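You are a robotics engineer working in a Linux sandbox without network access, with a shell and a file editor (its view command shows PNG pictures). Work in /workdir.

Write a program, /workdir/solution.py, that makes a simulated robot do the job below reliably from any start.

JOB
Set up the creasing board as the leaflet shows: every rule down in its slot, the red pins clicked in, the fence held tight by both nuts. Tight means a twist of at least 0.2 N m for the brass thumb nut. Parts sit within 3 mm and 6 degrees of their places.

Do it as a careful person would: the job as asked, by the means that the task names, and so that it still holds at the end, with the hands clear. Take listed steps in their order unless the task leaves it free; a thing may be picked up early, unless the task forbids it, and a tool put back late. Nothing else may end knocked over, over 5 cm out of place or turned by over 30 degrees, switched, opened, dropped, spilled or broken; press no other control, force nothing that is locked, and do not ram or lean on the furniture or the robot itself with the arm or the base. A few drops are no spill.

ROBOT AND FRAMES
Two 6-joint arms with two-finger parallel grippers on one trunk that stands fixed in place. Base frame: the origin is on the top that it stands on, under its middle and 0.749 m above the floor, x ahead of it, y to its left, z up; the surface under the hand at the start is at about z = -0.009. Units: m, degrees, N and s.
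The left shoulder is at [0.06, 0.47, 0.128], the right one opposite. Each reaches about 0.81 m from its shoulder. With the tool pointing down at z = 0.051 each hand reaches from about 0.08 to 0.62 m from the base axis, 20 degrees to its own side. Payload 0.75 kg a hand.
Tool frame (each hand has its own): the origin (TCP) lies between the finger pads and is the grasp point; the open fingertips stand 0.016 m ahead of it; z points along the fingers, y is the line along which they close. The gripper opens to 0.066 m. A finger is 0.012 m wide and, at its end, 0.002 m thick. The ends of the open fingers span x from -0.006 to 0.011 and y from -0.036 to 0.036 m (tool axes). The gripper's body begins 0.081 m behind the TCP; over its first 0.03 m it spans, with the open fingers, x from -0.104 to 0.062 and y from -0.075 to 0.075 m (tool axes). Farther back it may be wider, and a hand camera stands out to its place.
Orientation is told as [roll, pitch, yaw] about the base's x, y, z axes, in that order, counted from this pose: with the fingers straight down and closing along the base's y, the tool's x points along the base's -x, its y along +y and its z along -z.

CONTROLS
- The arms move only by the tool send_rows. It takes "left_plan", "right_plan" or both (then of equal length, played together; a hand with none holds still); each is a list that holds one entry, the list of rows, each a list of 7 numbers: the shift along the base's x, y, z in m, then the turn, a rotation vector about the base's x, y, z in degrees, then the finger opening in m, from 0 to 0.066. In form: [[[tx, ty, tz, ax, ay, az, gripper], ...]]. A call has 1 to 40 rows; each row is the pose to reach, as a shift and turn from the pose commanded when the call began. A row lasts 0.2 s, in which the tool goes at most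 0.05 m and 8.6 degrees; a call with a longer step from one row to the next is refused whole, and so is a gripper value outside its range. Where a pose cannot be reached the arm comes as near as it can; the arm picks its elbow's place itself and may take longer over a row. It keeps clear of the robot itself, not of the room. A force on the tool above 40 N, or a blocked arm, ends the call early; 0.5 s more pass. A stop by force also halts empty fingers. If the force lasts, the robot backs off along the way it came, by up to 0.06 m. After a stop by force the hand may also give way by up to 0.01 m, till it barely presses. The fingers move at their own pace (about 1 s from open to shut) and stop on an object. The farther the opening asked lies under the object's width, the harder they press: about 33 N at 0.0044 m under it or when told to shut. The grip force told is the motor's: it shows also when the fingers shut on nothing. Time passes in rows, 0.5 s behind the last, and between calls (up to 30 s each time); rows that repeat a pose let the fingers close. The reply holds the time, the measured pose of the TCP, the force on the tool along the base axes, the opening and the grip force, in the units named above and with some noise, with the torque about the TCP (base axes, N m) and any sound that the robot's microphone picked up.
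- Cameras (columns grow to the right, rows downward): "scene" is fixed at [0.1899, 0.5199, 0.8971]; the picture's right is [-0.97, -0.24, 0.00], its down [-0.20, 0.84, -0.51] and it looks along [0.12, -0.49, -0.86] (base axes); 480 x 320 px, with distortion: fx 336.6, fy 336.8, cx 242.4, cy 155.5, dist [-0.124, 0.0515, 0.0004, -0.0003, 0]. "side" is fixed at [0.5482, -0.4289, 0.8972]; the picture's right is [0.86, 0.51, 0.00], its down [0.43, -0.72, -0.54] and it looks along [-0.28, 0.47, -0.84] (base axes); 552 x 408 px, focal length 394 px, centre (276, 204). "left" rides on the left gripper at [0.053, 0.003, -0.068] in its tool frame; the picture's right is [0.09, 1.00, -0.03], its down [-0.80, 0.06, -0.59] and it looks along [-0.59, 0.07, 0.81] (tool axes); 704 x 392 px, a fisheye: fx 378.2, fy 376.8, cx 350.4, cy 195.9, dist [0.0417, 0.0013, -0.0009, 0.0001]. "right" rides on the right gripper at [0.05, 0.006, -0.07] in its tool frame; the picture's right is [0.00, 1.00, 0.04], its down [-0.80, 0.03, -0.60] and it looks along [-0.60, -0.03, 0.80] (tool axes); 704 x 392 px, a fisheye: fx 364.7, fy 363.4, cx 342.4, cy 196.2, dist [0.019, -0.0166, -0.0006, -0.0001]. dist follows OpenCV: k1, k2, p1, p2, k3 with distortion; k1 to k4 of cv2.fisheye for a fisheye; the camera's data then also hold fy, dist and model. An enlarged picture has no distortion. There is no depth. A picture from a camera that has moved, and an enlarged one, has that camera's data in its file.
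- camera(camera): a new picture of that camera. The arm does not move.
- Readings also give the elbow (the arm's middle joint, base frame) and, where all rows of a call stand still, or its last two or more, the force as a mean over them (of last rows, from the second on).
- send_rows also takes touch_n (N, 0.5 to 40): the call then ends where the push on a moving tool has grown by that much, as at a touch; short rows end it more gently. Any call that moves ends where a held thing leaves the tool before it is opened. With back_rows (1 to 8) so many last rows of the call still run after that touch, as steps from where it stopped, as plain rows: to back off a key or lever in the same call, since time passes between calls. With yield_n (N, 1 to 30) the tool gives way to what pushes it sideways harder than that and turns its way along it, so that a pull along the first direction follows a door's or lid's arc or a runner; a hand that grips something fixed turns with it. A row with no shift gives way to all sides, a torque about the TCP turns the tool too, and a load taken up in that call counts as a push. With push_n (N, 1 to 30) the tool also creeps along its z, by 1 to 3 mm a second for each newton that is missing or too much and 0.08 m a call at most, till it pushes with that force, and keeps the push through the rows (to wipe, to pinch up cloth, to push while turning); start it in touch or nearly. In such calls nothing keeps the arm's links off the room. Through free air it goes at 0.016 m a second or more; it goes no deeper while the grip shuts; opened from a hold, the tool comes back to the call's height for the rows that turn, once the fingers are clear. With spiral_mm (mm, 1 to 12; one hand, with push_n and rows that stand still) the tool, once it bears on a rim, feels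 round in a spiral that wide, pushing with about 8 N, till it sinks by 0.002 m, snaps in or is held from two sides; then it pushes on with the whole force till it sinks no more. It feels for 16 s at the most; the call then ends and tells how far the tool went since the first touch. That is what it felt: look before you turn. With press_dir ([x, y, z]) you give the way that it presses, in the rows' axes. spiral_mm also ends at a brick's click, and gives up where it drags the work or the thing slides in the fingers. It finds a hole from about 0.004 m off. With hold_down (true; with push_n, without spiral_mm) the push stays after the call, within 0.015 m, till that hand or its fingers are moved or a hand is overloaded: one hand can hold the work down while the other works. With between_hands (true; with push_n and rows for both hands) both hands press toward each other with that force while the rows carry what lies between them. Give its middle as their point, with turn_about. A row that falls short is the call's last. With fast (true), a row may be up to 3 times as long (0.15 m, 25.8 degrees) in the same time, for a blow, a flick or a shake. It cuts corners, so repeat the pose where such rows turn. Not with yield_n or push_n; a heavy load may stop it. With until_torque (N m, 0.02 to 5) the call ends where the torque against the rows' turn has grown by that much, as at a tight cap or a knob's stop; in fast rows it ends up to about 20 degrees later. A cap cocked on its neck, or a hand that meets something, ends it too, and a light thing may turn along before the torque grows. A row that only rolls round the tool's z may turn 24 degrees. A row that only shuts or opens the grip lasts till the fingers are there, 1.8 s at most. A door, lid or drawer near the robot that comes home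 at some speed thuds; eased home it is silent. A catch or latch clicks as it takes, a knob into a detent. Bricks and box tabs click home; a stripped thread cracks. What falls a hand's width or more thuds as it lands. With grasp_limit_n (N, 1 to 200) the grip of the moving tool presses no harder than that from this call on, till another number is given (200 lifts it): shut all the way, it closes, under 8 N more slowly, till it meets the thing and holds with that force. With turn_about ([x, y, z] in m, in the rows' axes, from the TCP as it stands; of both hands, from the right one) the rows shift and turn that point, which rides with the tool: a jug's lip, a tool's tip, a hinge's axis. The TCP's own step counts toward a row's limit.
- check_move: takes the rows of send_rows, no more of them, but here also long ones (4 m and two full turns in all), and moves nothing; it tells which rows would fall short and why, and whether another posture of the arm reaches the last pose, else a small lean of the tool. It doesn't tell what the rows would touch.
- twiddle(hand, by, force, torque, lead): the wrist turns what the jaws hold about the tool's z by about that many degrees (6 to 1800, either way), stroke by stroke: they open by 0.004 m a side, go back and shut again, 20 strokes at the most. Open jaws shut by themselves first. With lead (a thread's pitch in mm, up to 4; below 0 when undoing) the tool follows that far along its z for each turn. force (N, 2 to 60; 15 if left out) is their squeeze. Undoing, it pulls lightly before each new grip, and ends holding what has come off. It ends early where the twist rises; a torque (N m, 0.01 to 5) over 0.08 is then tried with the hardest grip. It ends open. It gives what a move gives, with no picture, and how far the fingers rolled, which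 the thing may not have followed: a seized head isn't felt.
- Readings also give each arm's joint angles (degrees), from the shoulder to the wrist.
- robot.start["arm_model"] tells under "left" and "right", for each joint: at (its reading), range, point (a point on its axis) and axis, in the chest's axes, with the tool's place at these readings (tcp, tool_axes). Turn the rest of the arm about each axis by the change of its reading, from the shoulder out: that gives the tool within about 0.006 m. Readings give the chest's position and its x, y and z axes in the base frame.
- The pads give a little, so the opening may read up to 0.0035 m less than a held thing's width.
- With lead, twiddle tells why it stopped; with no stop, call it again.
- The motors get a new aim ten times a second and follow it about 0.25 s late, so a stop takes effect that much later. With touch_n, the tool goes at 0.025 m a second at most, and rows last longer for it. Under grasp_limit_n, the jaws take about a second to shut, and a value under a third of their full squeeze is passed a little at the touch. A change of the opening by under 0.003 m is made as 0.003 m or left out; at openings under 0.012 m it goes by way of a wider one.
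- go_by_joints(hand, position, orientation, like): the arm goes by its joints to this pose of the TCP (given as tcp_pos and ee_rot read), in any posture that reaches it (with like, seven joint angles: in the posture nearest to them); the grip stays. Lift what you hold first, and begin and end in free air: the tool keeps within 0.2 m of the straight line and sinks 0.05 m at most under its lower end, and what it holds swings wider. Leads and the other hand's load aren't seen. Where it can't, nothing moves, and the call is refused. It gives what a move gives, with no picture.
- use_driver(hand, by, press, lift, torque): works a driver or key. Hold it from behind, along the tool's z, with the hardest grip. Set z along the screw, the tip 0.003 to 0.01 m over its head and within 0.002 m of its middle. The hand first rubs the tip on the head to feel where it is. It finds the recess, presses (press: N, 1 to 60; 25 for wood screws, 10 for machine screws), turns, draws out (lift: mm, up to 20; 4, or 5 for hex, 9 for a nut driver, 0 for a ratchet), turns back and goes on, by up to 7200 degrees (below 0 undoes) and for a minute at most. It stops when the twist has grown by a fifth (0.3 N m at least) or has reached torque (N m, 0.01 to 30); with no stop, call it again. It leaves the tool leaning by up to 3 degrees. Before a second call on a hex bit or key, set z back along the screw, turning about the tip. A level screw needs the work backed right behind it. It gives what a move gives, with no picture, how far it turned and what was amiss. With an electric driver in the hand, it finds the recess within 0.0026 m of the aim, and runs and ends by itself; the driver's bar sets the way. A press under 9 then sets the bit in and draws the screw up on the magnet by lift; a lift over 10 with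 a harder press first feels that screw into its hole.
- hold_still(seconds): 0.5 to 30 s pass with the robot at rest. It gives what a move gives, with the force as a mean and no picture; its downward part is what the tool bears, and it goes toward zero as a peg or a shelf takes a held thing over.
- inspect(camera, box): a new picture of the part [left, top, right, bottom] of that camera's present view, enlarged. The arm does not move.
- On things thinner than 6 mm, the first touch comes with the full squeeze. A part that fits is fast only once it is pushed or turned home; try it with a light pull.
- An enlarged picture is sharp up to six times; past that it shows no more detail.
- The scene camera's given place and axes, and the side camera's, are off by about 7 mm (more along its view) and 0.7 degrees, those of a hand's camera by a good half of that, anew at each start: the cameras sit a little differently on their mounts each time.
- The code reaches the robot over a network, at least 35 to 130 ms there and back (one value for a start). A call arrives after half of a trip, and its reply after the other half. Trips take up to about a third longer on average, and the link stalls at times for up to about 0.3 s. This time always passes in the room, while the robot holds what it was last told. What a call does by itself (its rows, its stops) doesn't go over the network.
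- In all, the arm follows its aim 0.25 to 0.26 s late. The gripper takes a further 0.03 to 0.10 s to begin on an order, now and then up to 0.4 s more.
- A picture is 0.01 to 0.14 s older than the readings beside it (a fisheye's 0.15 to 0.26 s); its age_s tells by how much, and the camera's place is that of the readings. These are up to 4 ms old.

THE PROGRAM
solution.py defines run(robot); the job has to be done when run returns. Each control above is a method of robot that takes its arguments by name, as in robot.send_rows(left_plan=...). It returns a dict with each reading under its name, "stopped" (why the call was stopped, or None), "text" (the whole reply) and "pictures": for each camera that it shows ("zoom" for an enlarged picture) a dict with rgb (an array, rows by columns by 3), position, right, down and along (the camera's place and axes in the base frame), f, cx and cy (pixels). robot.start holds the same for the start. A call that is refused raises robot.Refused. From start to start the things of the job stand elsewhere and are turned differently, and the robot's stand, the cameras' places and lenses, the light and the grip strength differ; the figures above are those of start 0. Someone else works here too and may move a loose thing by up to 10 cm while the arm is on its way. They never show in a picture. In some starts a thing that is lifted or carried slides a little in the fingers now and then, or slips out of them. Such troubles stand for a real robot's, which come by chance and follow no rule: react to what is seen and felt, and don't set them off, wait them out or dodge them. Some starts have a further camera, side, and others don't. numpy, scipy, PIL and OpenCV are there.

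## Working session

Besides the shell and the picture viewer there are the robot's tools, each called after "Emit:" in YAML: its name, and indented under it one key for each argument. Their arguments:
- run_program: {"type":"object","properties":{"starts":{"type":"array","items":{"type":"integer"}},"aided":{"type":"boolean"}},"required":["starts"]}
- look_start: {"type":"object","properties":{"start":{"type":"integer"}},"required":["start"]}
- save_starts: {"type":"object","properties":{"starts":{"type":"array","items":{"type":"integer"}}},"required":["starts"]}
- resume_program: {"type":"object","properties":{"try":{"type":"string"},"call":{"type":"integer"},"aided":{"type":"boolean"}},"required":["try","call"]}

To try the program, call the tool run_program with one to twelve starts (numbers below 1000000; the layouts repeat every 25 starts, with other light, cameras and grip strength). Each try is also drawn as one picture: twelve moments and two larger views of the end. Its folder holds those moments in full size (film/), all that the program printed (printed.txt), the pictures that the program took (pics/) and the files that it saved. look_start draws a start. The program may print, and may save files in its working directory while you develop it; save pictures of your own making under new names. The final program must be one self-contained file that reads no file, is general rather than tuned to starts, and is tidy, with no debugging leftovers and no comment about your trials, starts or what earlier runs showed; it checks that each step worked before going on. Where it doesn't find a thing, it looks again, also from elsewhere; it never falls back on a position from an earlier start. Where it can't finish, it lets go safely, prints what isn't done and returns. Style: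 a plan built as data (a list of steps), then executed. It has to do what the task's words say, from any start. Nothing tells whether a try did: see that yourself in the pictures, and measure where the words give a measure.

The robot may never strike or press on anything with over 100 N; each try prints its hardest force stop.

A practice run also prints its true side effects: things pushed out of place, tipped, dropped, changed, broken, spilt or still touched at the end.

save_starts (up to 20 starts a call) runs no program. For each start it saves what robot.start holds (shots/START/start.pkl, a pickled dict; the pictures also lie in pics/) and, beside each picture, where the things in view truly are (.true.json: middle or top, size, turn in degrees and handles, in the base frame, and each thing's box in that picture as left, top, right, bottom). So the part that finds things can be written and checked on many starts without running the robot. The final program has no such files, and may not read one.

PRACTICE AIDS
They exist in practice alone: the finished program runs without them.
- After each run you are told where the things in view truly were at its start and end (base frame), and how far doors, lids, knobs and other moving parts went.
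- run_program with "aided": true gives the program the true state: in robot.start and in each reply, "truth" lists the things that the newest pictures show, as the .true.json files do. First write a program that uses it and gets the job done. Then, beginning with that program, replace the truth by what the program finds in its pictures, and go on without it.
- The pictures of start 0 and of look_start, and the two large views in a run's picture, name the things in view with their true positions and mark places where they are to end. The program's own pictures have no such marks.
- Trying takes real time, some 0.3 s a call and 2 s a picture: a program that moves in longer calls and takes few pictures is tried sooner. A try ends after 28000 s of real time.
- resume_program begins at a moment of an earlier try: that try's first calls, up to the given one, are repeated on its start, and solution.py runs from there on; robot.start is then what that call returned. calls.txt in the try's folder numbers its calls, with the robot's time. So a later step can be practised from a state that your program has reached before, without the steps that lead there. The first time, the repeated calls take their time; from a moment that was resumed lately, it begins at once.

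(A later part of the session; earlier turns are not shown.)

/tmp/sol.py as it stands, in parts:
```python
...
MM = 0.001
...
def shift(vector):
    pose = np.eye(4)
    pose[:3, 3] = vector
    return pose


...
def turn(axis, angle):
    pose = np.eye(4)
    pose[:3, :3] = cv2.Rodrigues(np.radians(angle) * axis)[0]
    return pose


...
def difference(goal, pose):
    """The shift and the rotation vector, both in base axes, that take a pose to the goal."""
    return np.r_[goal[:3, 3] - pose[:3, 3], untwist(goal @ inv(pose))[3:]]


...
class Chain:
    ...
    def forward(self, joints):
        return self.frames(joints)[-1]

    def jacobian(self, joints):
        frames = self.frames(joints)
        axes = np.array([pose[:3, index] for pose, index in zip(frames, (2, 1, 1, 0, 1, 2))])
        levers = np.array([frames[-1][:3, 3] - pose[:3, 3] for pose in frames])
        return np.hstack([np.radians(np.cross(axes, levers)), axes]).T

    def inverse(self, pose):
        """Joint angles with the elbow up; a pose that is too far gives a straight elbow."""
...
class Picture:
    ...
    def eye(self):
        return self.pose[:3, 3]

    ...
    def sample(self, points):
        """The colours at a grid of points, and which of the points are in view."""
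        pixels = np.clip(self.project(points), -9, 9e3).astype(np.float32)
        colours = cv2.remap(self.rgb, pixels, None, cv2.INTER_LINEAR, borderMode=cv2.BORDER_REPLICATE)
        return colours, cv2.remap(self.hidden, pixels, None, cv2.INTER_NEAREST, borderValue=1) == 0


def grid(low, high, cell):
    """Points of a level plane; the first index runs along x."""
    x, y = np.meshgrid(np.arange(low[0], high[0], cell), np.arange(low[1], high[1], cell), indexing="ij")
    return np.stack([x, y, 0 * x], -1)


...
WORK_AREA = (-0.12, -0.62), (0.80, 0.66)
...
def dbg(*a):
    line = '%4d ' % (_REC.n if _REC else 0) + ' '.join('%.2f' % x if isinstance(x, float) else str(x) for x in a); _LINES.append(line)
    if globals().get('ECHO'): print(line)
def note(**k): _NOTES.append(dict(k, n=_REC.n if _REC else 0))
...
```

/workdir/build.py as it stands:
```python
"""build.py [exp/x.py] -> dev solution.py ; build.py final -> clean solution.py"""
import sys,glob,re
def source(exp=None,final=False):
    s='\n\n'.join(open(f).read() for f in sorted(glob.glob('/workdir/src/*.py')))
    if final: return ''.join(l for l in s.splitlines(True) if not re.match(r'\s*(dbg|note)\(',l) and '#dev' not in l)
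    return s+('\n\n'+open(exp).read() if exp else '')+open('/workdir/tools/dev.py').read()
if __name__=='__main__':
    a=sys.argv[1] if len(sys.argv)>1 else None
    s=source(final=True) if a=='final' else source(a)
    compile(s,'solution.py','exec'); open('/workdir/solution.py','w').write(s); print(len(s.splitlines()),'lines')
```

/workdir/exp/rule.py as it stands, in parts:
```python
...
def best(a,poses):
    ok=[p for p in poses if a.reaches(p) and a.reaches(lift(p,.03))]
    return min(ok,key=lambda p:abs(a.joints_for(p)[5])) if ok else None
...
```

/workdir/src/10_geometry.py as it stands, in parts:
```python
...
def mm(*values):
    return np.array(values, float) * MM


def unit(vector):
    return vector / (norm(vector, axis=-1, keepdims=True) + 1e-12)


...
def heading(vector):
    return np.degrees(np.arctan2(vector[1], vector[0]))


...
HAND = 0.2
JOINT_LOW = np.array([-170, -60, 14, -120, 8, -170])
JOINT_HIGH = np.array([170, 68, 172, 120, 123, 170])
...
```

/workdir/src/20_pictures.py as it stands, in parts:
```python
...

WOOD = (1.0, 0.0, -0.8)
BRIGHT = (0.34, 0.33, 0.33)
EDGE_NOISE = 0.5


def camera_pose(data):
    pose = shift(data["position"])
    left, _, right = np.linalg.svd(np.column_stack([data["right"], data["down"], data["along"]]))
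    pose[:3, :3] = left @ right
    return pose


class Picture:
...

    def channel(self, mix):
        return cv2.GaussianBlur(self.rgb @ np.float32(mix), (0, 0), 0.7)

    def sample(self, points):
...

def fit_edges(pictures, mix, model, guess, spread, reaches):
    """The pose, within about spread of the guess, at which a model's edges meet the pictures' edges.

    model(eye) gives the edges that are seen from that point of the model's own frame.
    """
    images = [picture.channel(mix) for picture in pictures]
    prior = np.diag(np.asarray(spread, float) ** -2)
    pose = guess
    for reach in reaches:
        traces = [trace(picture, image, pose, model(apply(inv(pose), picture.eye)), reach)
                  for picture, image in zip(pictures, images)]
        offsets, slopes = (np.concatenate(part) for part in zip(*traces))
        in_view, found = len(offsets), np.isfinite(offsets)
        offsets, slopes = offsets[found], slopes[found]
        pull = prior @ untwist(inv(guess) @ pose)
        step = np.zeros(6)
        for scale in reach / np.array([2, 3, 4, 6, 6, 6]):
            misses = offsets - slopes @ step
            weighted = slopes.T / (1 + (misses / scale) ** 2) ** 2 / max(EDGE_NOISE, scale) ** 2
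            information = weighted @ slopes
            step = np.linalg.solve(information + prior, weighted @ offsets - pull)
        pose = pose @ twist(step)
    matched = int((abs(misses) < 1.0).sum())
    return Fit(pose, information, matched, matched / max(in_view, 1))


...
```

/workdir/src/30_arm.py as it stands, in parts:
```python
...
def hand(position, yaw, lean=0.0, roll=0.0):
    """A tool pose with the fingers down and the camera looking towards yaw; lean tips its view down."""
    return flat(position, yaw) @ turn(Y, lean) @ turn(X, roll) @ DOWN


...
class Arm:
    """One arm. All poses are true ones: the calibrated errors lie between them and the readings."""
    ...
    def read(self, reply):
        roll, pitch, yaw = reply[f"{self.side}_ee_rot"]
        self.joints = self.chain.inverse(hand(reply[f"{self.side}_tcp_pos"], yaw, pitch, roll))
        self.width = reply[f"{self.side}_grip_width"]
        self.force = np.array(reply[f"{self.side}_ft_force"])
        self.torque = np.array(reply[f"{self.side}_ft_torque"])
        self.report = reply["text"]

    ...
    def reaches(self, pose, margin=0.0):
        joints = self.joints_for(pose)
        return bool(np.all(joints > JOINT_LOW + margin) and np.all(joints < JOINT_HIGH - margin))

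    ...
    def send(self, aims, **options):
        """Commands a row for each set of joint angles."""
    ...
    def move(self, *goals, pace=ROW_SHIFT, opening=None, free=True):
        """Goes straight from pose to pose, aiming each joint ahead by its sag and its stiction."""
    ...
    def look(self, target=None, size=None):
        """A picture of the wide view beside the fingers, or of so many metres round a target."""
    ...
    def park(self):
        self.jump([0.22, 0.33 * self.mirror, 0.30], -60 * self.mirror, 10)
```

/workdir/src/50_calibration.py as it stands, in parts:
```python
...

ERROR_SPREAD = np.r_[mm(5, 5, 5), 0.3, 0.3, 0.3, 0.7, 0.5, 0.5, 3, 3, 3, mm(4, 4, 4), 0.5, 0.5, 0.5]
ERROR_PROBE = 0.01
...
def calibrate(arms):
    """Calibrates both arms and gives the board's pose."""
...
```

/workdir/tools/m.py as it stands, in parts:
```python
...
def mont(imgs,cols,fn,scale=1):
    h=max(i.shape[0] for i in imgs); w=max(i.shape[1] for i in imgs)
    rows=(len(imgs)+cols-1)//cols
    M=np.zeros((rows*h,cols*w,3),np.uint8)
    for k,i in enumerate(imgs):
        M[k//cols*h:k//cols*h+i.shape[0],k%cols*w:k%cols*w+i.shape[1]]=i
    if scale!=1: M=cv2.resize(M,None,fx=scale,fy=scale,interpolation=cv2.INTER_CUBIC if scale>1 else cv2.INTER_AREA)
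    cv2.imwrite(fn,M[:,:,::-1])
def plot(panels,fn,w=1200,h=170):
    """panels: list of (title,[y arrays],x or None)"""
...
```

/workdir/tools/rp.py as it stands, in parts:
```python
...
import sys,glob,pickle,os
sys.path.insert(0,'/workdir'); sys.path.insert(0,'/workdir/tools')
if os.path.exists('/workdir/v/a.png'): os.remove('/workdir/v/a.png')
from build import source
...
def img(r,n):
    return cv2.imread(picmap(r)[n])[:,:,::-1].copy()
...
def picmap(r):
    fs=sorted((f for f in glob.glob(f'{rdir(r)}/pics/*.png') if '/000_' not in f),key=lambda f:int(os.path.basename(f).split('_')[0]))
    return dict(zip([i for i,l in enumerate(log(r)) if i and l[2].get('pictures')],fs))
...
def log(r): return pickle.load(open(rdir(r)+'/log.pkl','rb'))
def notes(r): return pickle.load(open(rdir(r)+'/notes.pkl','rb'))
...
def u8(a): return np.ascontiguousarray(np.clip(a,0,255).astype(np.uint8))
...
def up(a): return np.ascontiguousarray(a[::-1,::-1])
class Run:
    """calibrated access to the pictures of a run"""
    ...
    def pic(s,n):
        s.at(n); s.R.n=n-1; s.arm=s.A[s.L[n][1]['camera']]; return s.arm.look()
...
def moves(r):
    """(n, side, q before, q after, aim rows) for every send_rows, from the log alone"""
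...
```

Emit:
run_program:
  starts: [9]

```text
start 9: the program ran to its end; ended at 416 s after 328 calls; force stops 0; side effects: none; picture: runs/015_start9/film.png
truly, at the start (base frame, m): creasing board middle [0.271, 0.107, 0.02], turned -89.0 degrees; long creasing rule middle [0.366, 0.424, 0.016], turned 96.0 degrees; long creasing rule middle [0.332, 0.421, 0.016], turned 96.0 degrees; medium creasing rule middle [0.296, 0.447, 0.016], turned 96.0 degrees; medium creasing rule middle [0.268, 0.384, 0.016], turned 96.0 degrees; short creasing rule middle [0.304, 0.357, 0.016], turned -85.0 degrees; short creasing rule middle [0.259, 0.473, 0.016], turned 96.0 degrees; short creasing rule middle [0.226, 0.45, 0.016], turned -84.0 degrees; short creasing rule middle [0.235, 0.371, 0.016], turned 96.0 degrees; blue fence bar middle [0.314, -0.075, 0.007], turned 4.0 degrees; red side pin middle [0.331, -0.117, 0.005], turned -110.0 degrees; brass thumb nut middle [0.233, -0.156, 0.005], turned -139.0 degrees; red side pin middle [0.454, -0.109, 0.005], turned -51.0 degrees; brass thumb nut middle [0.309, -0.286, 0.005], turned 39.0 degrees; brown cocoa cake middle [0.364, -0.447, 0.022], turned 91.0 degrees; yellow cherry cake middle [0.427, -0.443, 0.022], turned 91.0 degrees
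truly, at the end (base frame, m): creasing board middle [0.271, 0.107, 0.02], turned -89.0 degrees; long creasing rule middle [0.301, 0.108, 0.015], turned 91.0 degrees; long creasing rule middle [0.201, 0.105, 0.015], turned 91.0 degrees; medium creasing rule middle [0.25, 0.182, 0.015], turned -179.0 degrees; medium creasing rule middle [0.254, 0.032, 0.015], turned -179.0 degrees; short creasing rule middle [0.323, 0.183, 0.015], turned 2.0 degrees; short creasing rule middle [0.177, 0.18, 0.021], turned -179.0 degrees; short creasing rule middle [0.329, 0.04, 0.017], turned 2.0 degrees; short creasing rule middle [0.179, 0.03, 0.015], turned -179.0 degrees; blue fence bar middle [0.314, -0.075, 0.007], turned 4.0 degrees; red side pin middle [0.331, -0.117, 0.005], turned -110.0 degrees; brass thumb nut middle [0.233, -0.156, 0.005], turned -139.0 degrees; red side pin middle [0.454, -0.109, 0.005], turned -51.0 degrees; brass thumb nut middle [0.309, -0.286, 0.005], turned 39.0 degrees; green coconut cake middle [0.245, -0.407, 0.022], turned 88.0 degrees; green coconut cake middle [0.233, -0.45, 0.022], turned 91.0 degrees
```

```bash
cd /workdir && grep -v -E "view|find_board" runs/015_start9/dbg.txt | cut -c1-130 | head -90
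```

```text
  24 fingers left 95 0.99 [-0.03 -0.09  0.72  0.39 -0.05  0.97]
  24 worst 2.72
  26 fingers left 93 0.98 [-0.21 -0.1   0.63  0.25  0.03 -0.15]
  26 worst 3.27
  26 errors [ 0.08  0.01 -0.12 -0.13  0.1   0.  ] [ 0.01  0.14 -0.37 -3.19  1.73 -0.42] [ -1.29   0.53 -10.02  -0.     0.23  -0.51
  49 fingers right 94 0.98 [ 0.07 -0.18  0.64 -0.38 -0.05 -0.26]
  49 worst 3.28
  51 fingers right 92 1.00 [-0.1  -0.12  0.36 -0.31  0.05  0.02]
  51 worst 3.28
  51 errors [-3.85  0.15 -0.73 -0.15 -0.16  0.16] [ 0.88  0.24 -0.18 -4.55  1.28 -2.7 ] [ 1.18 -2.5  -4.2   0.07  0.33  0.18] [267
  57 RULE 0.14 1.00 [ 0.5  -0.42  0.06 -0.    0.    0.07]
  59    settle 1 [ 0.    0.54  0.62 -0.12 -0.31 -0.07]
  61    settle 1 [ 0.12  0.54 -0.51 -0.02  0.13  0.13]
  62 grip 0.00 [0.21 0.58 0.3  0.   0.   0.2 ]
  62 held [ 2.96  0.   30.31  0.   -0.01  0.  ]
  65 w 0.00
  67 board 126 0.98 [-0.09 -0.28 -0.19 -0.01  0.02  0.04]
  69    settle 1 [ 0.45 -0.3   0.04 -0.04  0.14  0.03]
  70 hover [-0.32 -0.37  2.46  0.14  0.03 -0.03] [0.4 1.9 1.7]
  71 down [ 0.4   0.02 -8.41 -0.13  0.02 -0.46] [ 1.7 -1.   2.8] 0.00
  72 push -12.00 [  0.32   0.16 -12.01  -0.11   0.13  -0.43] [-0.1 -0.4  4.3]
  73 push -16.00 [  0.32   0.26 -12.31  -0.11   0.13  -0.43] [-0.2  0.7 14.7]
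  74 push -20.00 [  0.44   0.28 -12.42  -0.11  -0.07  -0.42] [-2.  2. 20.]
  82 RULE 0.14 1.00 [-3.35  0.79  0.18  0.01  0.01  0.46]
  83    settle 0 [ 1.14 -1.08 -1.15 -0.03 -0.16 -0.25]
  84    settle 0 [-0.36  0.07  0.29  0.07 -0.11 -0.08]
  85 grip 0.00 [-0.31  0.1  -0.99  0.09  0.21  0.01]
  85 held [ 2.95  0.   28.22  0.   -0.05  0.  ]
  88 w 0.00
  90 board 101 0.80 [-0.28  0.49 -0.28 -0.02 -0.03 -0.02]
 101    settle 9 [-1.51 -0.89  0.68 -0.14  0.36  0.07]
 102 hover [-0.93  1.71  1.83  0.36  0.13 -0.07] [ 0.  -2.4  3.7]
 103 down [ 0.43  0.21 -8.54  0.1   0.16 -0.1 ] [ 0.8 -0.5  4.1] 0.00
 104 push -12.00 [  0.43   0.58 -11.95   0.12   0.16  -0.17] [-1.3  0.6  4.8]
 105 push -16.00 [  0.48   0.6  -12.36   0.12   0.06  -0.16] [-0.3  0.2 16.6]
 106 push -20.00 [  0.57   0.68 -12.4    0.22  -0.14  -0.14] [-2.3  2.4 22.4]
 114 RULE 0.09 1.00 [-2.21 -0.46  0.01  0.01  0.    0.16]
 116    settle 1 [-0.53 -0.21 -0.9   0.08  0.31  0.09]
 118    settle 1 [ 0.19  0.42 -0.51  0.13 -0.26  0.06]
 119 grip 0.00 [-0.61  0.34  0.56  0.04 -0.4  -0.  ]
 119 held [ 3.05  0.   30.57  0.    0.11  0.  ]
 122 w 0.00
 124 board 74 0.62 [-0.44 -0.19  0.48  0.01 -0.01 -0.02]
 126    settle 1 [ 0.32 -0.05 -0.66  0.02 -0.02 -0.29]
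 127 hover [-0.33  0.03  3.16 -0.02  0.02  0.29] [0.7 1.2 3.2]
 128 down [ 0.35 -0.33 -8.24  0.28  0.16 -0.42] [ 0.1 -0.5  3. ] 0.00
 129 push -12.00 [  0.82  -0.5  -11.86   0.29   0.14  -0.39] [-0.4  1.   7.2]
 130 push -16.00 [  1.    -0.64 -11.98   0.19   0.04  -0.39] [-2.   2.6 20.5]
 131 push -20.00 [  1.27  -0.51 -13.23  -0.    -0.17  -0.27] [-3.   6.6 24. ]
 139 RULE 0.09 1.00 [-2.49 -0.31  0.06  0.    0.    0.62]
 140    settle 0 [-1.02 -1.07 -1.33 -0.18 -0.48 -0.18]
 143    settle 2 [ 0.76 -0.72  0.57 -0.06 -0.01 -0.24]
 144 grip 0.00 [ 0.61 -0.48 -0.01 -0.08 -0.1   0.2 ]
 144 held [ 2.76  0.   28.92  0.    0.03  0.  ]
 147 w 0.00
 149 board 67 0.62 [-0.75  0.11  0.01 -0.   -0.01  0.05]
 160    settle 9 [ 0.76  0.62 -0.22  0.06 -0.04  0.18]
 161 hover [-0.79 -0.63  2.73 -0.06  0.04 -0.18] [-1.6  6.1 -2.1]
 162 down [ 0.35 -3.68 -0.23 -0.77 -0.16 -0.26] [-2.3  2.9 11.4] 0.00
 164    settle 1 [ 0.47  0.31  1.18 -0.24 -0.04  0.07]
 164 hover [-0.5  -0.18  1.33  0.24  0.04 -0.07] [ 3.7 -5.7 -4.5]
 165 down [ 0.85 -3.91 -0.31 -1.06 -0.46 -0.15] [ 1.8 -7.3  9.2] 0.00
 176    settle 9 [ 0.17 -0.37 -0.42 -0.05 -0.04 -0.22]
 176 hover [-0.18  0.39  2.93  0.06  0.04  0.22] [-1.8  6.1 -0.5]
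 177 down [ 1.12 -0.41 -3.54 -0.36 -0.18 -0.12] [ 0.8 -0.1  4.3] 0.00
 178 push -12.00 [ 1.46 -0.56 -8.05 -0.26 -0.19 -0.19] [0.3 0.7 4.6]
 179 push -16.00 [  1.52  -0.6  -12.16  -0.36  -0.2   -0.16] [ 0.8 -0.9  6.3]
 180 push -20.00 [  1.43  -0.66 -12.36  -0.46  -0.2   -0.15] [ 0.8  0.1 12.8]
 188 RULE 0.03 1.00 [-0.45  0.04 -0.09  0.   -0.    0.06]
 189    settle 0 [ 0.33 -0.93 -0.29 -0.27 -0.33  0.08]
 192    settle 2 [ 0.11  0.22 -0.31  0.08  0.16 -0.06]
 193 grip 0.00 [ 0.01  0.08 -0.29 -0.02  0.09 -0.1 ]
 193 held [ 3.19  0.   29.52  0.    0.11  0.  ]
 196 w 0.00
 198 board 44 0.42 [ 0.7  -0.23  0.02 -0.01 -0.   -0.  ]
 200    settle 1 [-0.1  -0.22  0.84 -0.13 -0.14 -0.03]
 201 hover [0.04 0.28 1.67 0.14 0.14 0.03] [-1.2  2.8  2. ]
 202 down [ 0.45 -0.42 -7.36  0.17  0.1   0.1 ] [1.8 0.7 4.8] 0.00
 203 push -12.00 [  0.61  -0.02 -11.18   0.28   0.09   0.13] [ 1.5 -1.3  4.2]
 204 push -16.00 [  0.79  -0.15 -12.4    0.19  -0.02   0.15] [ 1.2  1.  15.1]
 205 push -20.00 [  0.96  -0.28 -12.52   0.09  -0.12   0.05] [-2.5  3.8 21.7]
 213 RULE 0.03 0.84 [-3.18 -1.1   0.25  0.   -0.   -0.83]
 215    settle 1 [-1.08 -0.47 -1.07  0.    0.62 -0.1 ]
 221    settle 5 [-0.67  0.62 -0.54 -0.1   0.21 -0.05]
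 222 grip 0.00 [ 0.39 -0.19  0.29  0.01 -0.09  0.1 ]
 222 held [ 3.87  0.   30.33  0.   -0.08  0.  ]
 225 w 0.00
 227 board 52 0.42 [ 0.26  0.05  0.06  0.01  0.01 -0.17]
 228    settle 0 [-0.49 -0.01 -1.03 -0.17  0.05 -0.08]
 229 hover [ 0.51  0.09  3.53  0.17 -0.05  0.08] [ 0.4 -1.4  4.5]
```

```bash
cd /workdir && grep -v -E "view|find_board" runs/015_start9/dbg.txt | cut -c1-130 | tail -n +91; python3 - <<'E'
import sys; sys.path.insert(0,'/workdir/tools')
from rp import *
r='015_start9'; L=log(r); print([(n,L[n][2]['left_grip_width'],L[n][2]['left_gripper_force']) for n in(62,64,85,87,193,195,222,224)])
print([n for n in picmap(r) if n>50])
P=list(picmap(r))
mont([img(r,n) for n in [70,127,201,229,P[P.index(229)+1],P[-1]]],3,'/workdir/v/a.png',0.7)
E
```

```text
 230 down [ 3.18 -0.43 -4.4  -0.66 -0.39 -0.45] [ 1.7  0.6 11.6] 0.00
 231 push -12.00 [ 4.99 -0.38 -8.93 -0.66 -0.42 -0.31] [ 2.6  0.7 10.9]
 232 push -16.00 [  5.37  -0.43 -10.14  -1.04  -0.42   0.1 ] [ 1.2  3.1 18.1]
 233 push -20.00 [  5.37  -1.01 -10.67  -1.22  -0.53   0.3 ] [-0.1  6.7 27.6]
 241 RULE 0.03 0.98 [ 0.63  1.75 -0.15  0.   -0.   -0.35]
 243    settle 1 [-0.75 -0.68  0.14  0.05  0.21  0.13]
 249    settle 5 [-0.02  0.49 -0.5   0.1   0.43  0.07]
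 250 grip 0.00 [ 0.19 -0.1   0.49  0.01 -0.1  -0.01]
 250 held [ 3.68  0.   30.48  0.    0.14  0.  ]
 253 w 0.00
 255 board 56 0.59 [-0.6   0.13  0.65 -0.04  0.    0.12]
 266    settle 9 [-0.94  0.71 -0.49  0.22  0.27  0.17]
 267 hover [ 1.06 -0.84  2.97 -0.22 -0.26 -0.17] [-0.4  0.3 -0.2]
 268 down [ 1.49 -2.32 -0.9  -0.81 -0.57 -0.13] [ 1.9 -2.7  5.7] 0.00
 270    settle 1 [ 0.18  0.03  0.35  0.01 -0.03 -0.03]
 270 hover [-0.2  -0.04  2.15 -0.01  0.03  0.03] [-0.8  1.7 -3. ]
 271 down [ 2.45 -4.32 -0.71 -1.31 -0.67  0.06] [ 0.  -2.6  3.7] 0.00
 275    settle 3 [-0.11 -0.46  0.46 -0.09 -0.03 -0.04]
 275 hover [0.1  0.5  2.05 0.09 0.03 0.04] [  6.9 -11.3   0. ]
 276 down [ 1.24 -1.95 -1.81 -0.43 -0.17 -0.34] [ 0.5 -1.   5.6] 0.00
 278    settle 1 [ 0.28 -0.25 -1.15  0.21 -0.03 -0.03]
 278 hover [-0.29  0.14  3.65 -0.21  0.04  0.03] [ 2.3 -3.2 -4.2]
 279 down [ 0.81 -1.33 -1.63 -0.39 -0.27  0.17] [-0.8  1.6  2.5] 0.00
 288    settle 8 [ 0.41 -0.24 -1.19 -0.08 -0.24  0.08]
 288 hover [-0.53  0.29  3.7   0.08  0.24 -0.08] [-4.5  7.9 -2.2]
 289 down [ 2.45 -2.5  -0.73 -0.91 -0.67 -0.03] [ 1.  -2.6  3.1] 0.00
 290 push -12.00 [ 2.8  -3.69 -1.25 -1.12 -0.77 -0.13] [ 0.3 -1.2  9. ]
 291 push -16.00 [ 3.27 -4.3  -1.47 -1.32 -0.87 -0.13] [-0.9  1.5 12.7]
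 292 push -20.00 [ 3.7  -5.31 -1.21 -1.71 -1.07 -0.03] [ 1.8 -2.8 18.1]
 300 RULE 0.03 1.00 [-1.32  0.55  0.01 -0.    0.    0.38]
 301    settle 0 [ 0.95  0.07  0.12 -0.13 -0.34  0.09]
 308    settle 6 [ 0.14 -0.46  0.07  0.   -0.35  0.15]
 309 grip 0.00 [-0.41  0.42 -0.7   0.2   0.11  0.  ]
 309 held [ 1.95  0.   28.73  0.   -0.25  0.  ]
 312 w 0.00
 314 board 45 0.37 [-0.07 -0.33 -0.64 -0.02  0.   -0.19]
 316    settle 1 [ 0.01 -0.05 -0.08 -0.1  -0.13 -0.19]
 317 hover [-0.07  0.09  2.58  0.1   0.13  0.19] [ 0.2 -2.2  3.6]
 318 down [ 0.9   0.05 -6.7  -0.22 -0.1  -0.33] [ 0.8 -2.2  3.7] 0.00
 319 push -12.00 [  0.63  -0.11 -11.43  -0.22  -0.22  -0.39] [ 1.1 -1.8  4.4]
 320 push -16.00 [  0.75  -0.36 -12.44  -0.32  -0.22  -0.38] [ 1.  -2.2 12.3]
 321 push -20.00 [  0.75  -0.55 -12.38  -0.72  -0.33  -0.37] [-0.5  5.  16.7]
 328 cpu 11.49
[(62, 0.0012, 30.8), (64, 0.0012, 31.2), (85, 0.0012, 30.5), (87, 0.0012, 31.0), (193, 0.0009, 31.0), (195, 0.0009, 31.1), (222, 0.0009, 31.2), (224, 0.0009, 30.6)]
[51, 55, 57, 65, 67, 70, 75, 80, 82, 88, 90, 102, 107, 112, 114, 122, 124, 127, 132, 137, 139, 147, 149, 161, 181, 186, 188, 196, 198, 201, 206, 211, 213, 225, 227, 229, 234, 239, 241, 253, 255, 267, 293, 298, 300, 312, 314, 317, 322, 327]
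```

View /workdir/v/a.png

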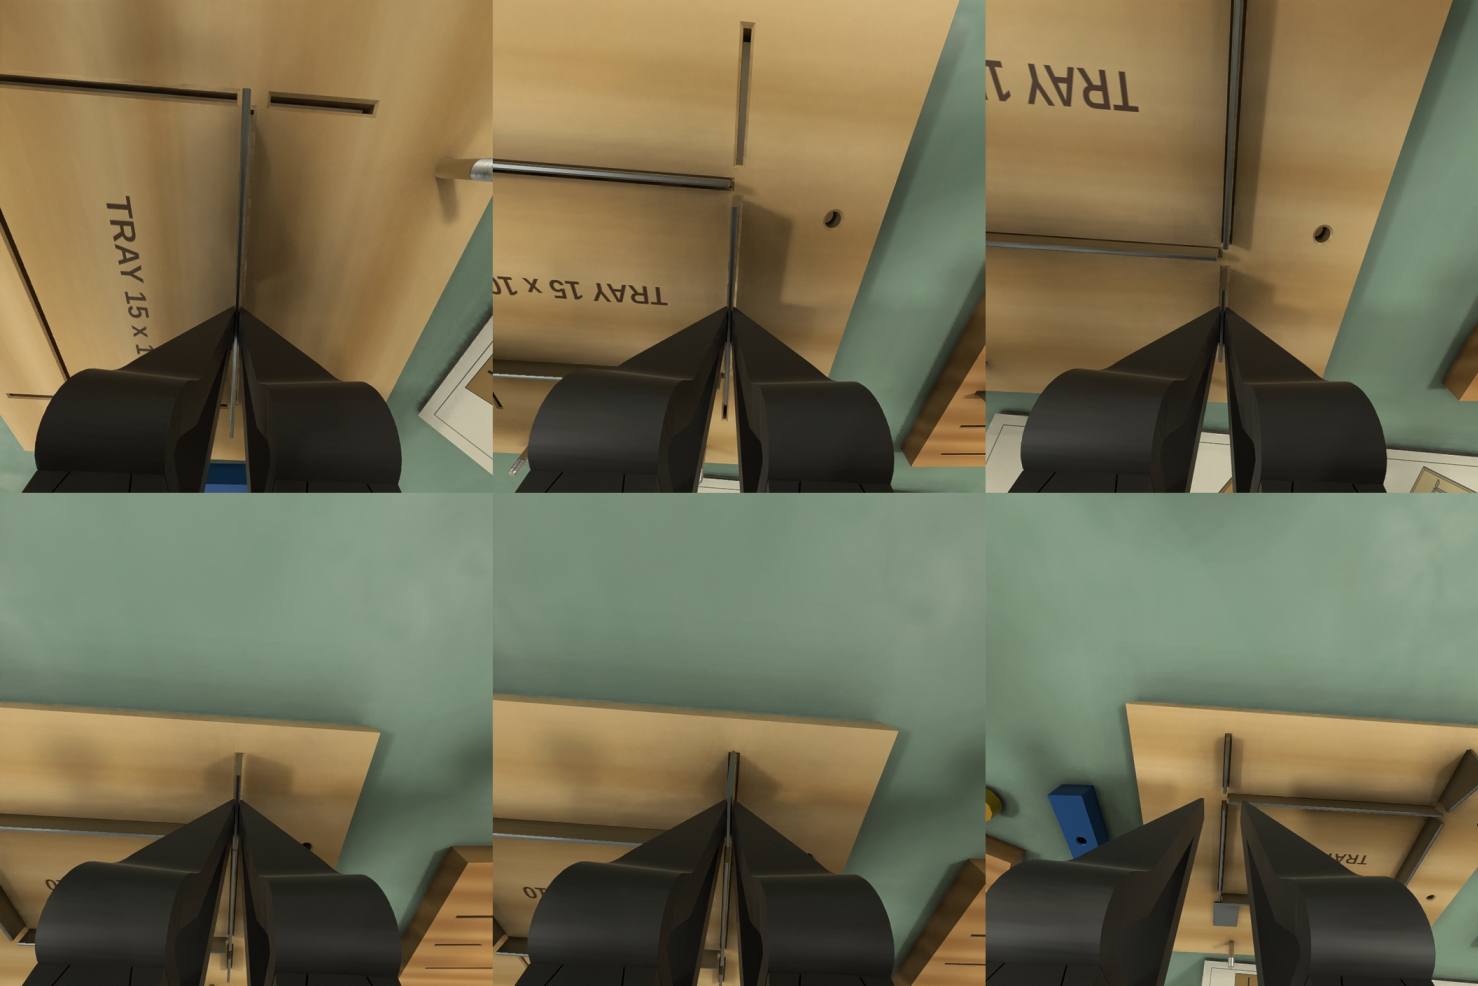

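```bash
cd /workdir && python3 - <<'E'
import sys; sys.path.insert(0,'/workdir/tools')
from rp import *
M=[m for m in moves('015_start9') if m[1]=='left' and 140<m[0]<300]
lag=np.array([m[4][-1]-m[3] for m in M]); dq=np.array([m[3]-m[2] for m in M]); n=[m[0] for m in M]
plot([(f'q{j+1} lag(red) dq(green)',[lag[:,j],np.clip(dq[:,j],-.4,.4)+np.median(lag[:,j])],n) for j in range(6)],'/workdir/v/a.png',1500,190)
E
```

```text
(no output)
```

View /workdir/v/a.png

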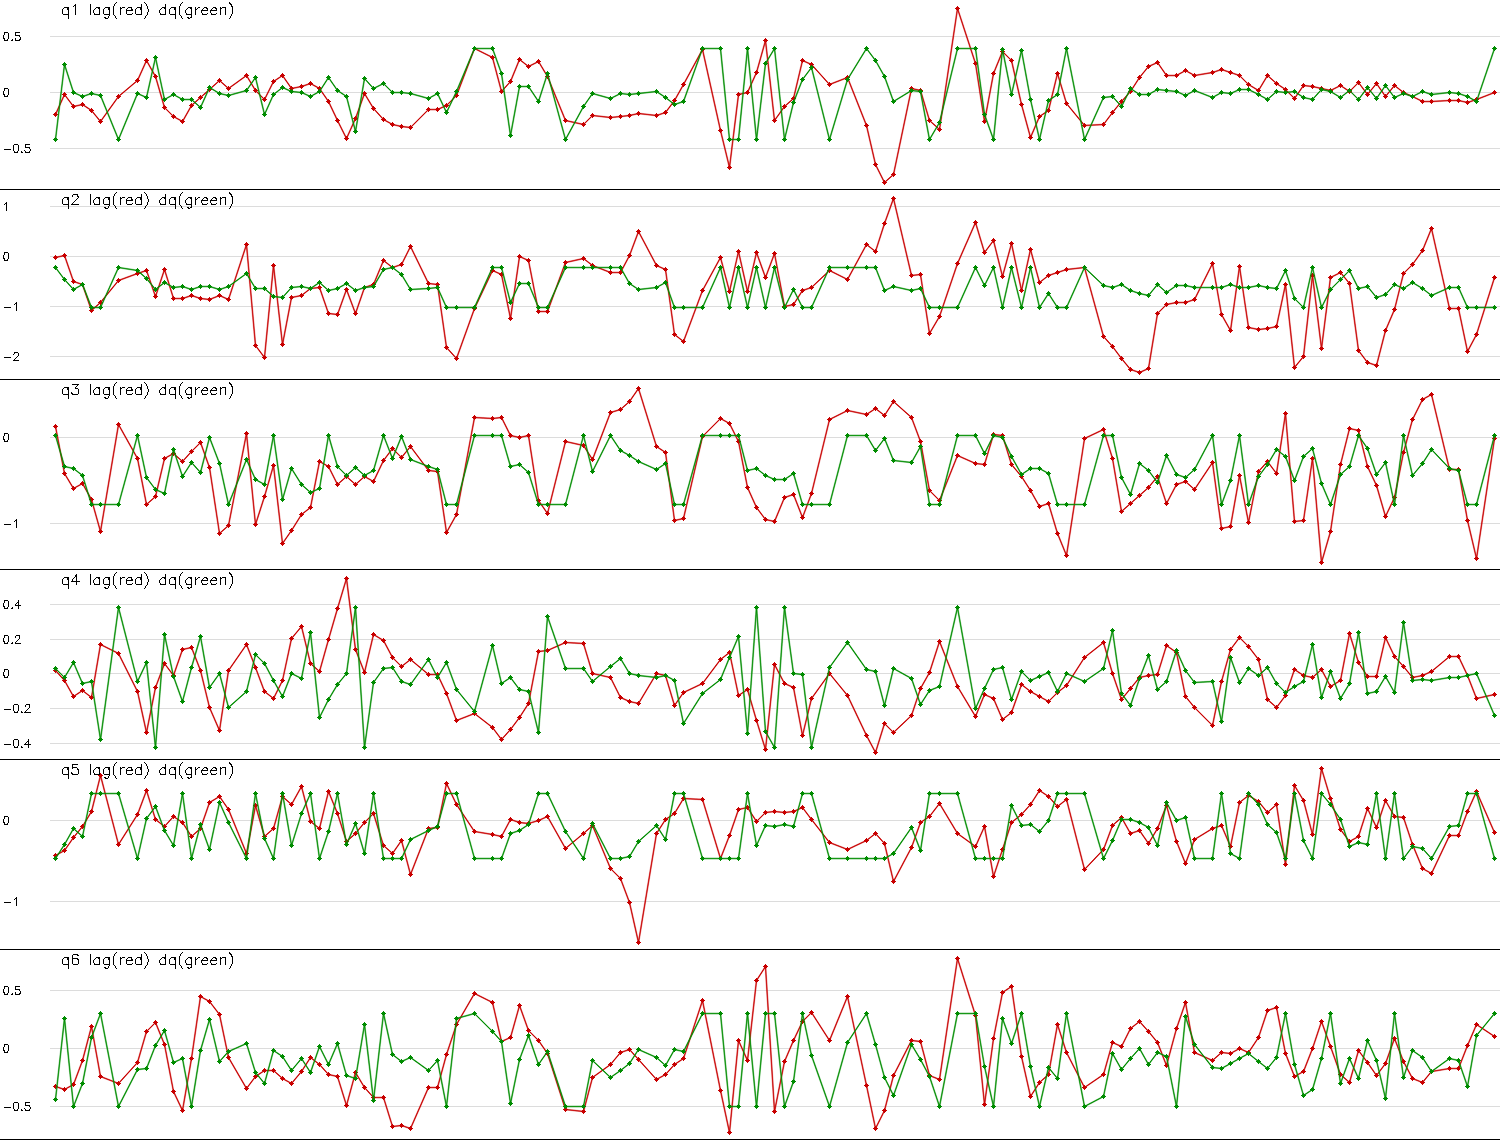

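```bash
cd /workdir && cat > exp/desc.py <<'E'
def experiment(robot):
    arms=[Arm(robot,s) for s in('left','right')]; L,R=arms
    for a in arms[::-1]: a.park()
    for rad in(0.33,0.52):
      for step,rows in((1,1),(2,1),(2,4),(4,1)):
        P=hand([0.06+rad*0.5,0.47-rad*0.866,0.15],-60); L.move(P); L.move(shift(-0.02*Z)@P,pace=0.004)
        C=L.chain.forward(L.aim); D=[]
        for k in range(16):
            aims=[]
            for i in range(rows): C=shift(-step*MM/rows*Z)@C; aims.append(L.chain.inverse(C))
            L.send(aims); e=difference(L.pose,C); D.append(np.r_[turn(Z,60)[:3,:3]@e[:3]*1000,L.aim-L.joints,L.chain.jacobian(L.joints).T@np.r_[L.force*57.3,L.torque]])
        note(rad=rad,step=step,rows=rows,D=np.array(D))
E
python3 build.py exp/desc.py
```

```text
711 lines
```

Emit:
run_program:
  starts: [14]

```text
start 14: the program ran to its end; ended at 153 s after 146 calls; force stops 0; side effects: none; picture: runs/016_start14/film.png
truly, at the start (base frame, m): 
truly, at the end (base frame, m):
```

```bash
cd /workdir && python3 - <<'E'
import sys; sys.path.insert(0,'/workdir/tools')
from rp import *
N=notes('016_start14'); D=np.vstack([n['D'] for n in N]); x=np.concatenate([np.arange(16)+20*i for i in range(8)])
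plot([('radial r, tang g',[D[:,0],D[:,1]],x),('z',[D[:,2]],x),('lag2, tau/kp',[D[:,4],D[:,10]/1.33-1.1],x),('lag3',[D[:,5],D[:,11]/1.85-.5],x),('lag5',[D[:,7],D[:,13]/.14],x)],'/workdir/v/a.png',1500,190)
E
```

```text
(no output)
```

View /workdir/v/a.png

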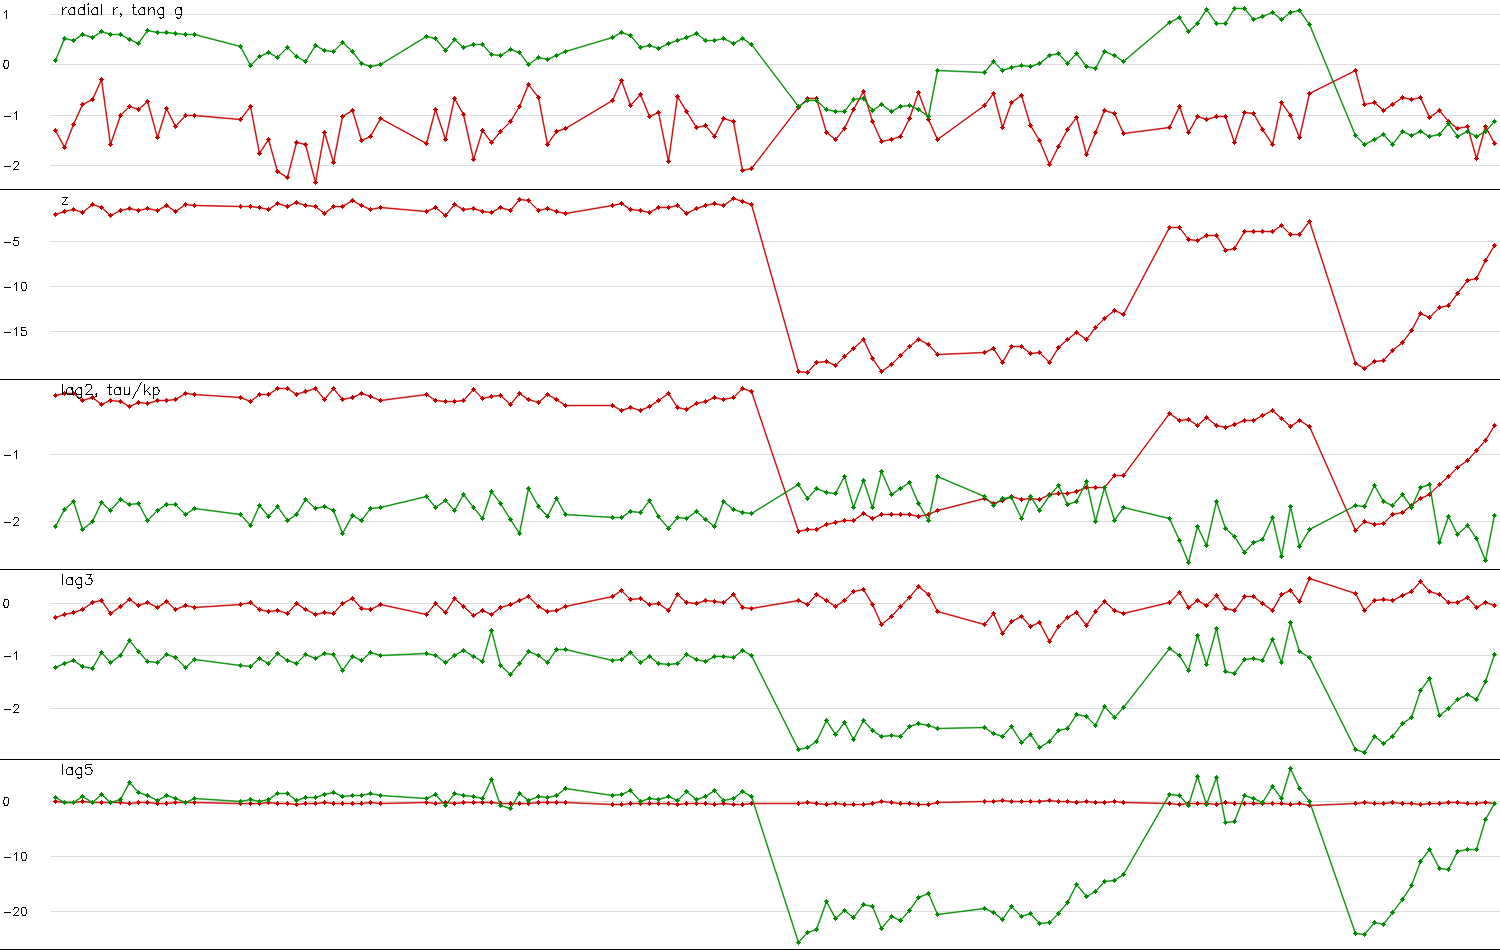

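```bash
cd /workdir
cat > /tmp/g.py <<'E'
import sys; sys.path.insert(0,'/workdir/tools')
from rp import *
ims=[]
for s in(5,10,17):
    U=Run(f'014_start{s}'); G=grid(*WORK_AREA,0.002)+U.table*Z; best=np.full(G.shape[:2],9.); o=np.zeros(G.shape)
    for n in U.pics:
        p=U.pic(n)
        if p.eye[2]<0.28: continue
        c,seen=p.sample(G); d=norm((G-p.eye)[...,:2],axis=-1); k=seen&(d<best); o[k]=c[k]; best[k]=d[k]
    ims.append(up(u8(o)))
mont(ims,2,'/workdir/v/a.png')
E
python3 /tmp/g.py
```

```text
(no output)
```

View /workdir/v/a.png

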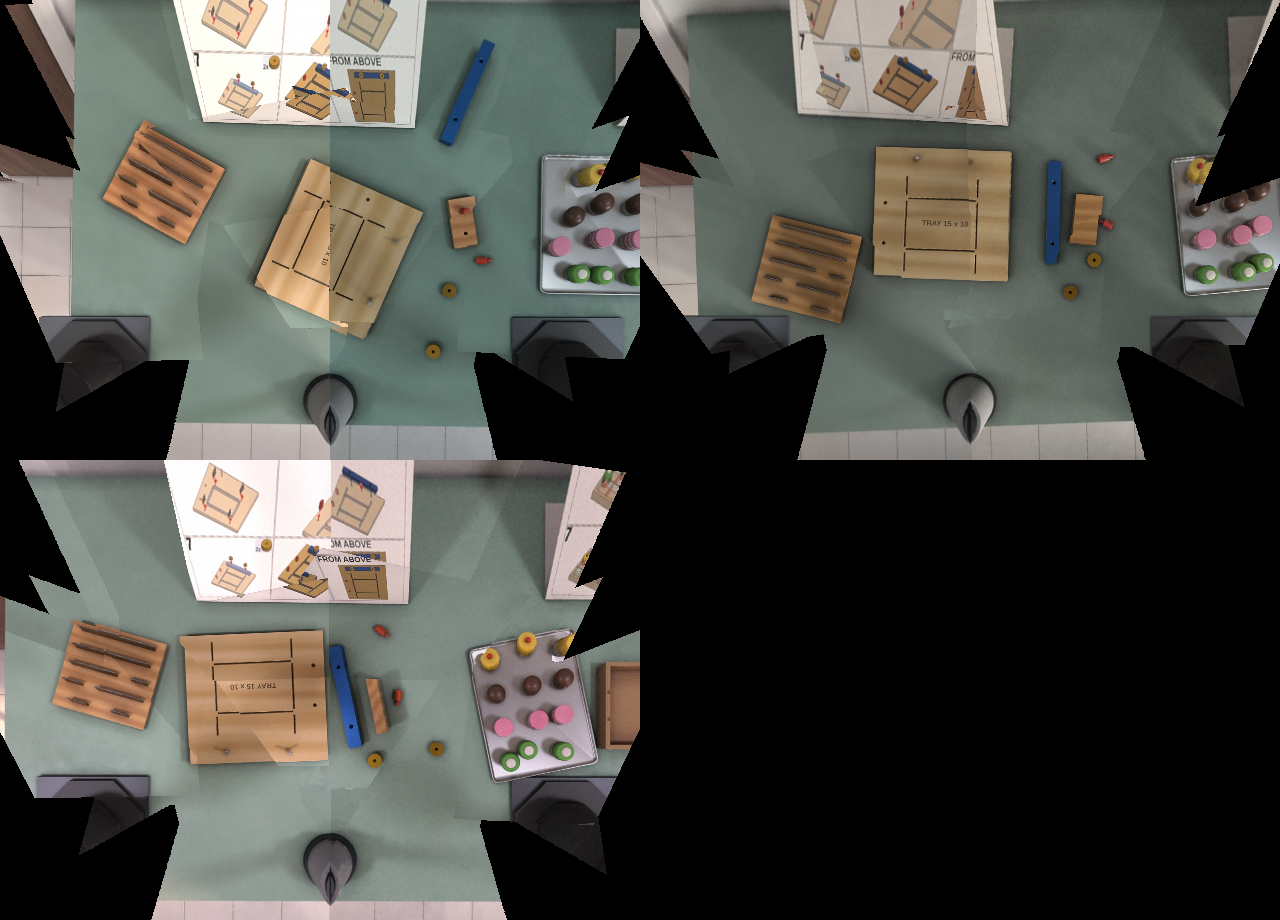

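```bash
cd /workdir && python3 - <<'E'
import re
s=open('/workdir/src/20_pictures.py').read()
s=s.replace('''WOOD = (1.0, 0.0, -0.8)
BRIGHT = (0.34, 0.33, 0.33)
''','')
s=s.replace('''    def channel(self, mix):
        return cv2.GaussianBlur(self.rgb @ np.float32(mix), (0, 0), 0.7)
''','''    def channel(self, shade):
        return shade(*cv2.split(cv2.GaussianBlur(self.rgb, (0, 0), 0.7)))
''').replace("pictures, mix, model","pictures, shade, model").replace("picture.channel(mix)","picture.channel(shade)")
s=s.replace('''def camera_pose(data):''','''def woodiness(red, green, blue):
    return red - 0.8 * blue


def brightness(red, green, blue):
    return (red + green + blue) / 3


def excess(more, less):
    """How much one colour outweighs another, in percent, whatever the light."""
    return 100 * (more - less) / (more + less + 12)


def redness(red, green, blue):
    return excess(red, np.maximum(blue, 1.6 * green - 0.6 * blue))


def brassiness(red, green, blue):
    return excess(np.minimum(green, 2 * red - green).clip(0), blue)


def blueness(red, green, blue):
    return excess(blue, np.maximum(red, (red + 3 * green) / 4))


def camera_pose(data):''')
open('/workdir/src/20_pictures.py','w').write(s)
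for f in('src/40_board.py','src/50_calibration.py','exp/rule.py'):
    s=open(f).read().replace('WOOD,','woodiness,').replace('BRIGHT,','brightness,').replace("mm(4, 4, 4), 0.5","mm(3, 3, 7), 0.5"); open(f,'w').write(s)
s=open('/workdir/src/10_geometry.py').read().replace("[-170, -60, 14,","[-170, -60, 29,"); open('/workdir/src/10_geometry.py','w').write(s)
E
cat > exp/close.py <<'E'
def experiment(robot):
    arms=[Arm(robot,s) for s in('left','right')]; L,R=arms
    for a in arms[::-1]: a.park()
    B=calibrate(arms); tz=B[2,3]-0.018
    for a in arms:
        for x,y,yaw in((0.30,0.33,0),(0.36,0.14,0),(0.36,0.2,-170),(0.22,0.2,-170)):
            a.move(hand([x,y*a.mirror,0.26],yaw*a.mirror,5)); a.look()
        a.park()
    for t in robot.start['truth']:
        if t['name'].split()[-1] in('pin','nut','bar'):
            P=np.array(t['centre']); d=unit((P-R.chain.shoulder)*[1,1,0]); n=np.cross(Z,d)
            for k in(-1,1):
                q=hand(P+0.11*Z+k*0.04*n-0.02*d,heading(d))
                if R.reaches(q): R.move(q); R.look(P,0.12 if 'bar' in t['name'] else 0.06); note(t=t)
E
python3 build.py exp/close.py
```

```text
736 lines
```

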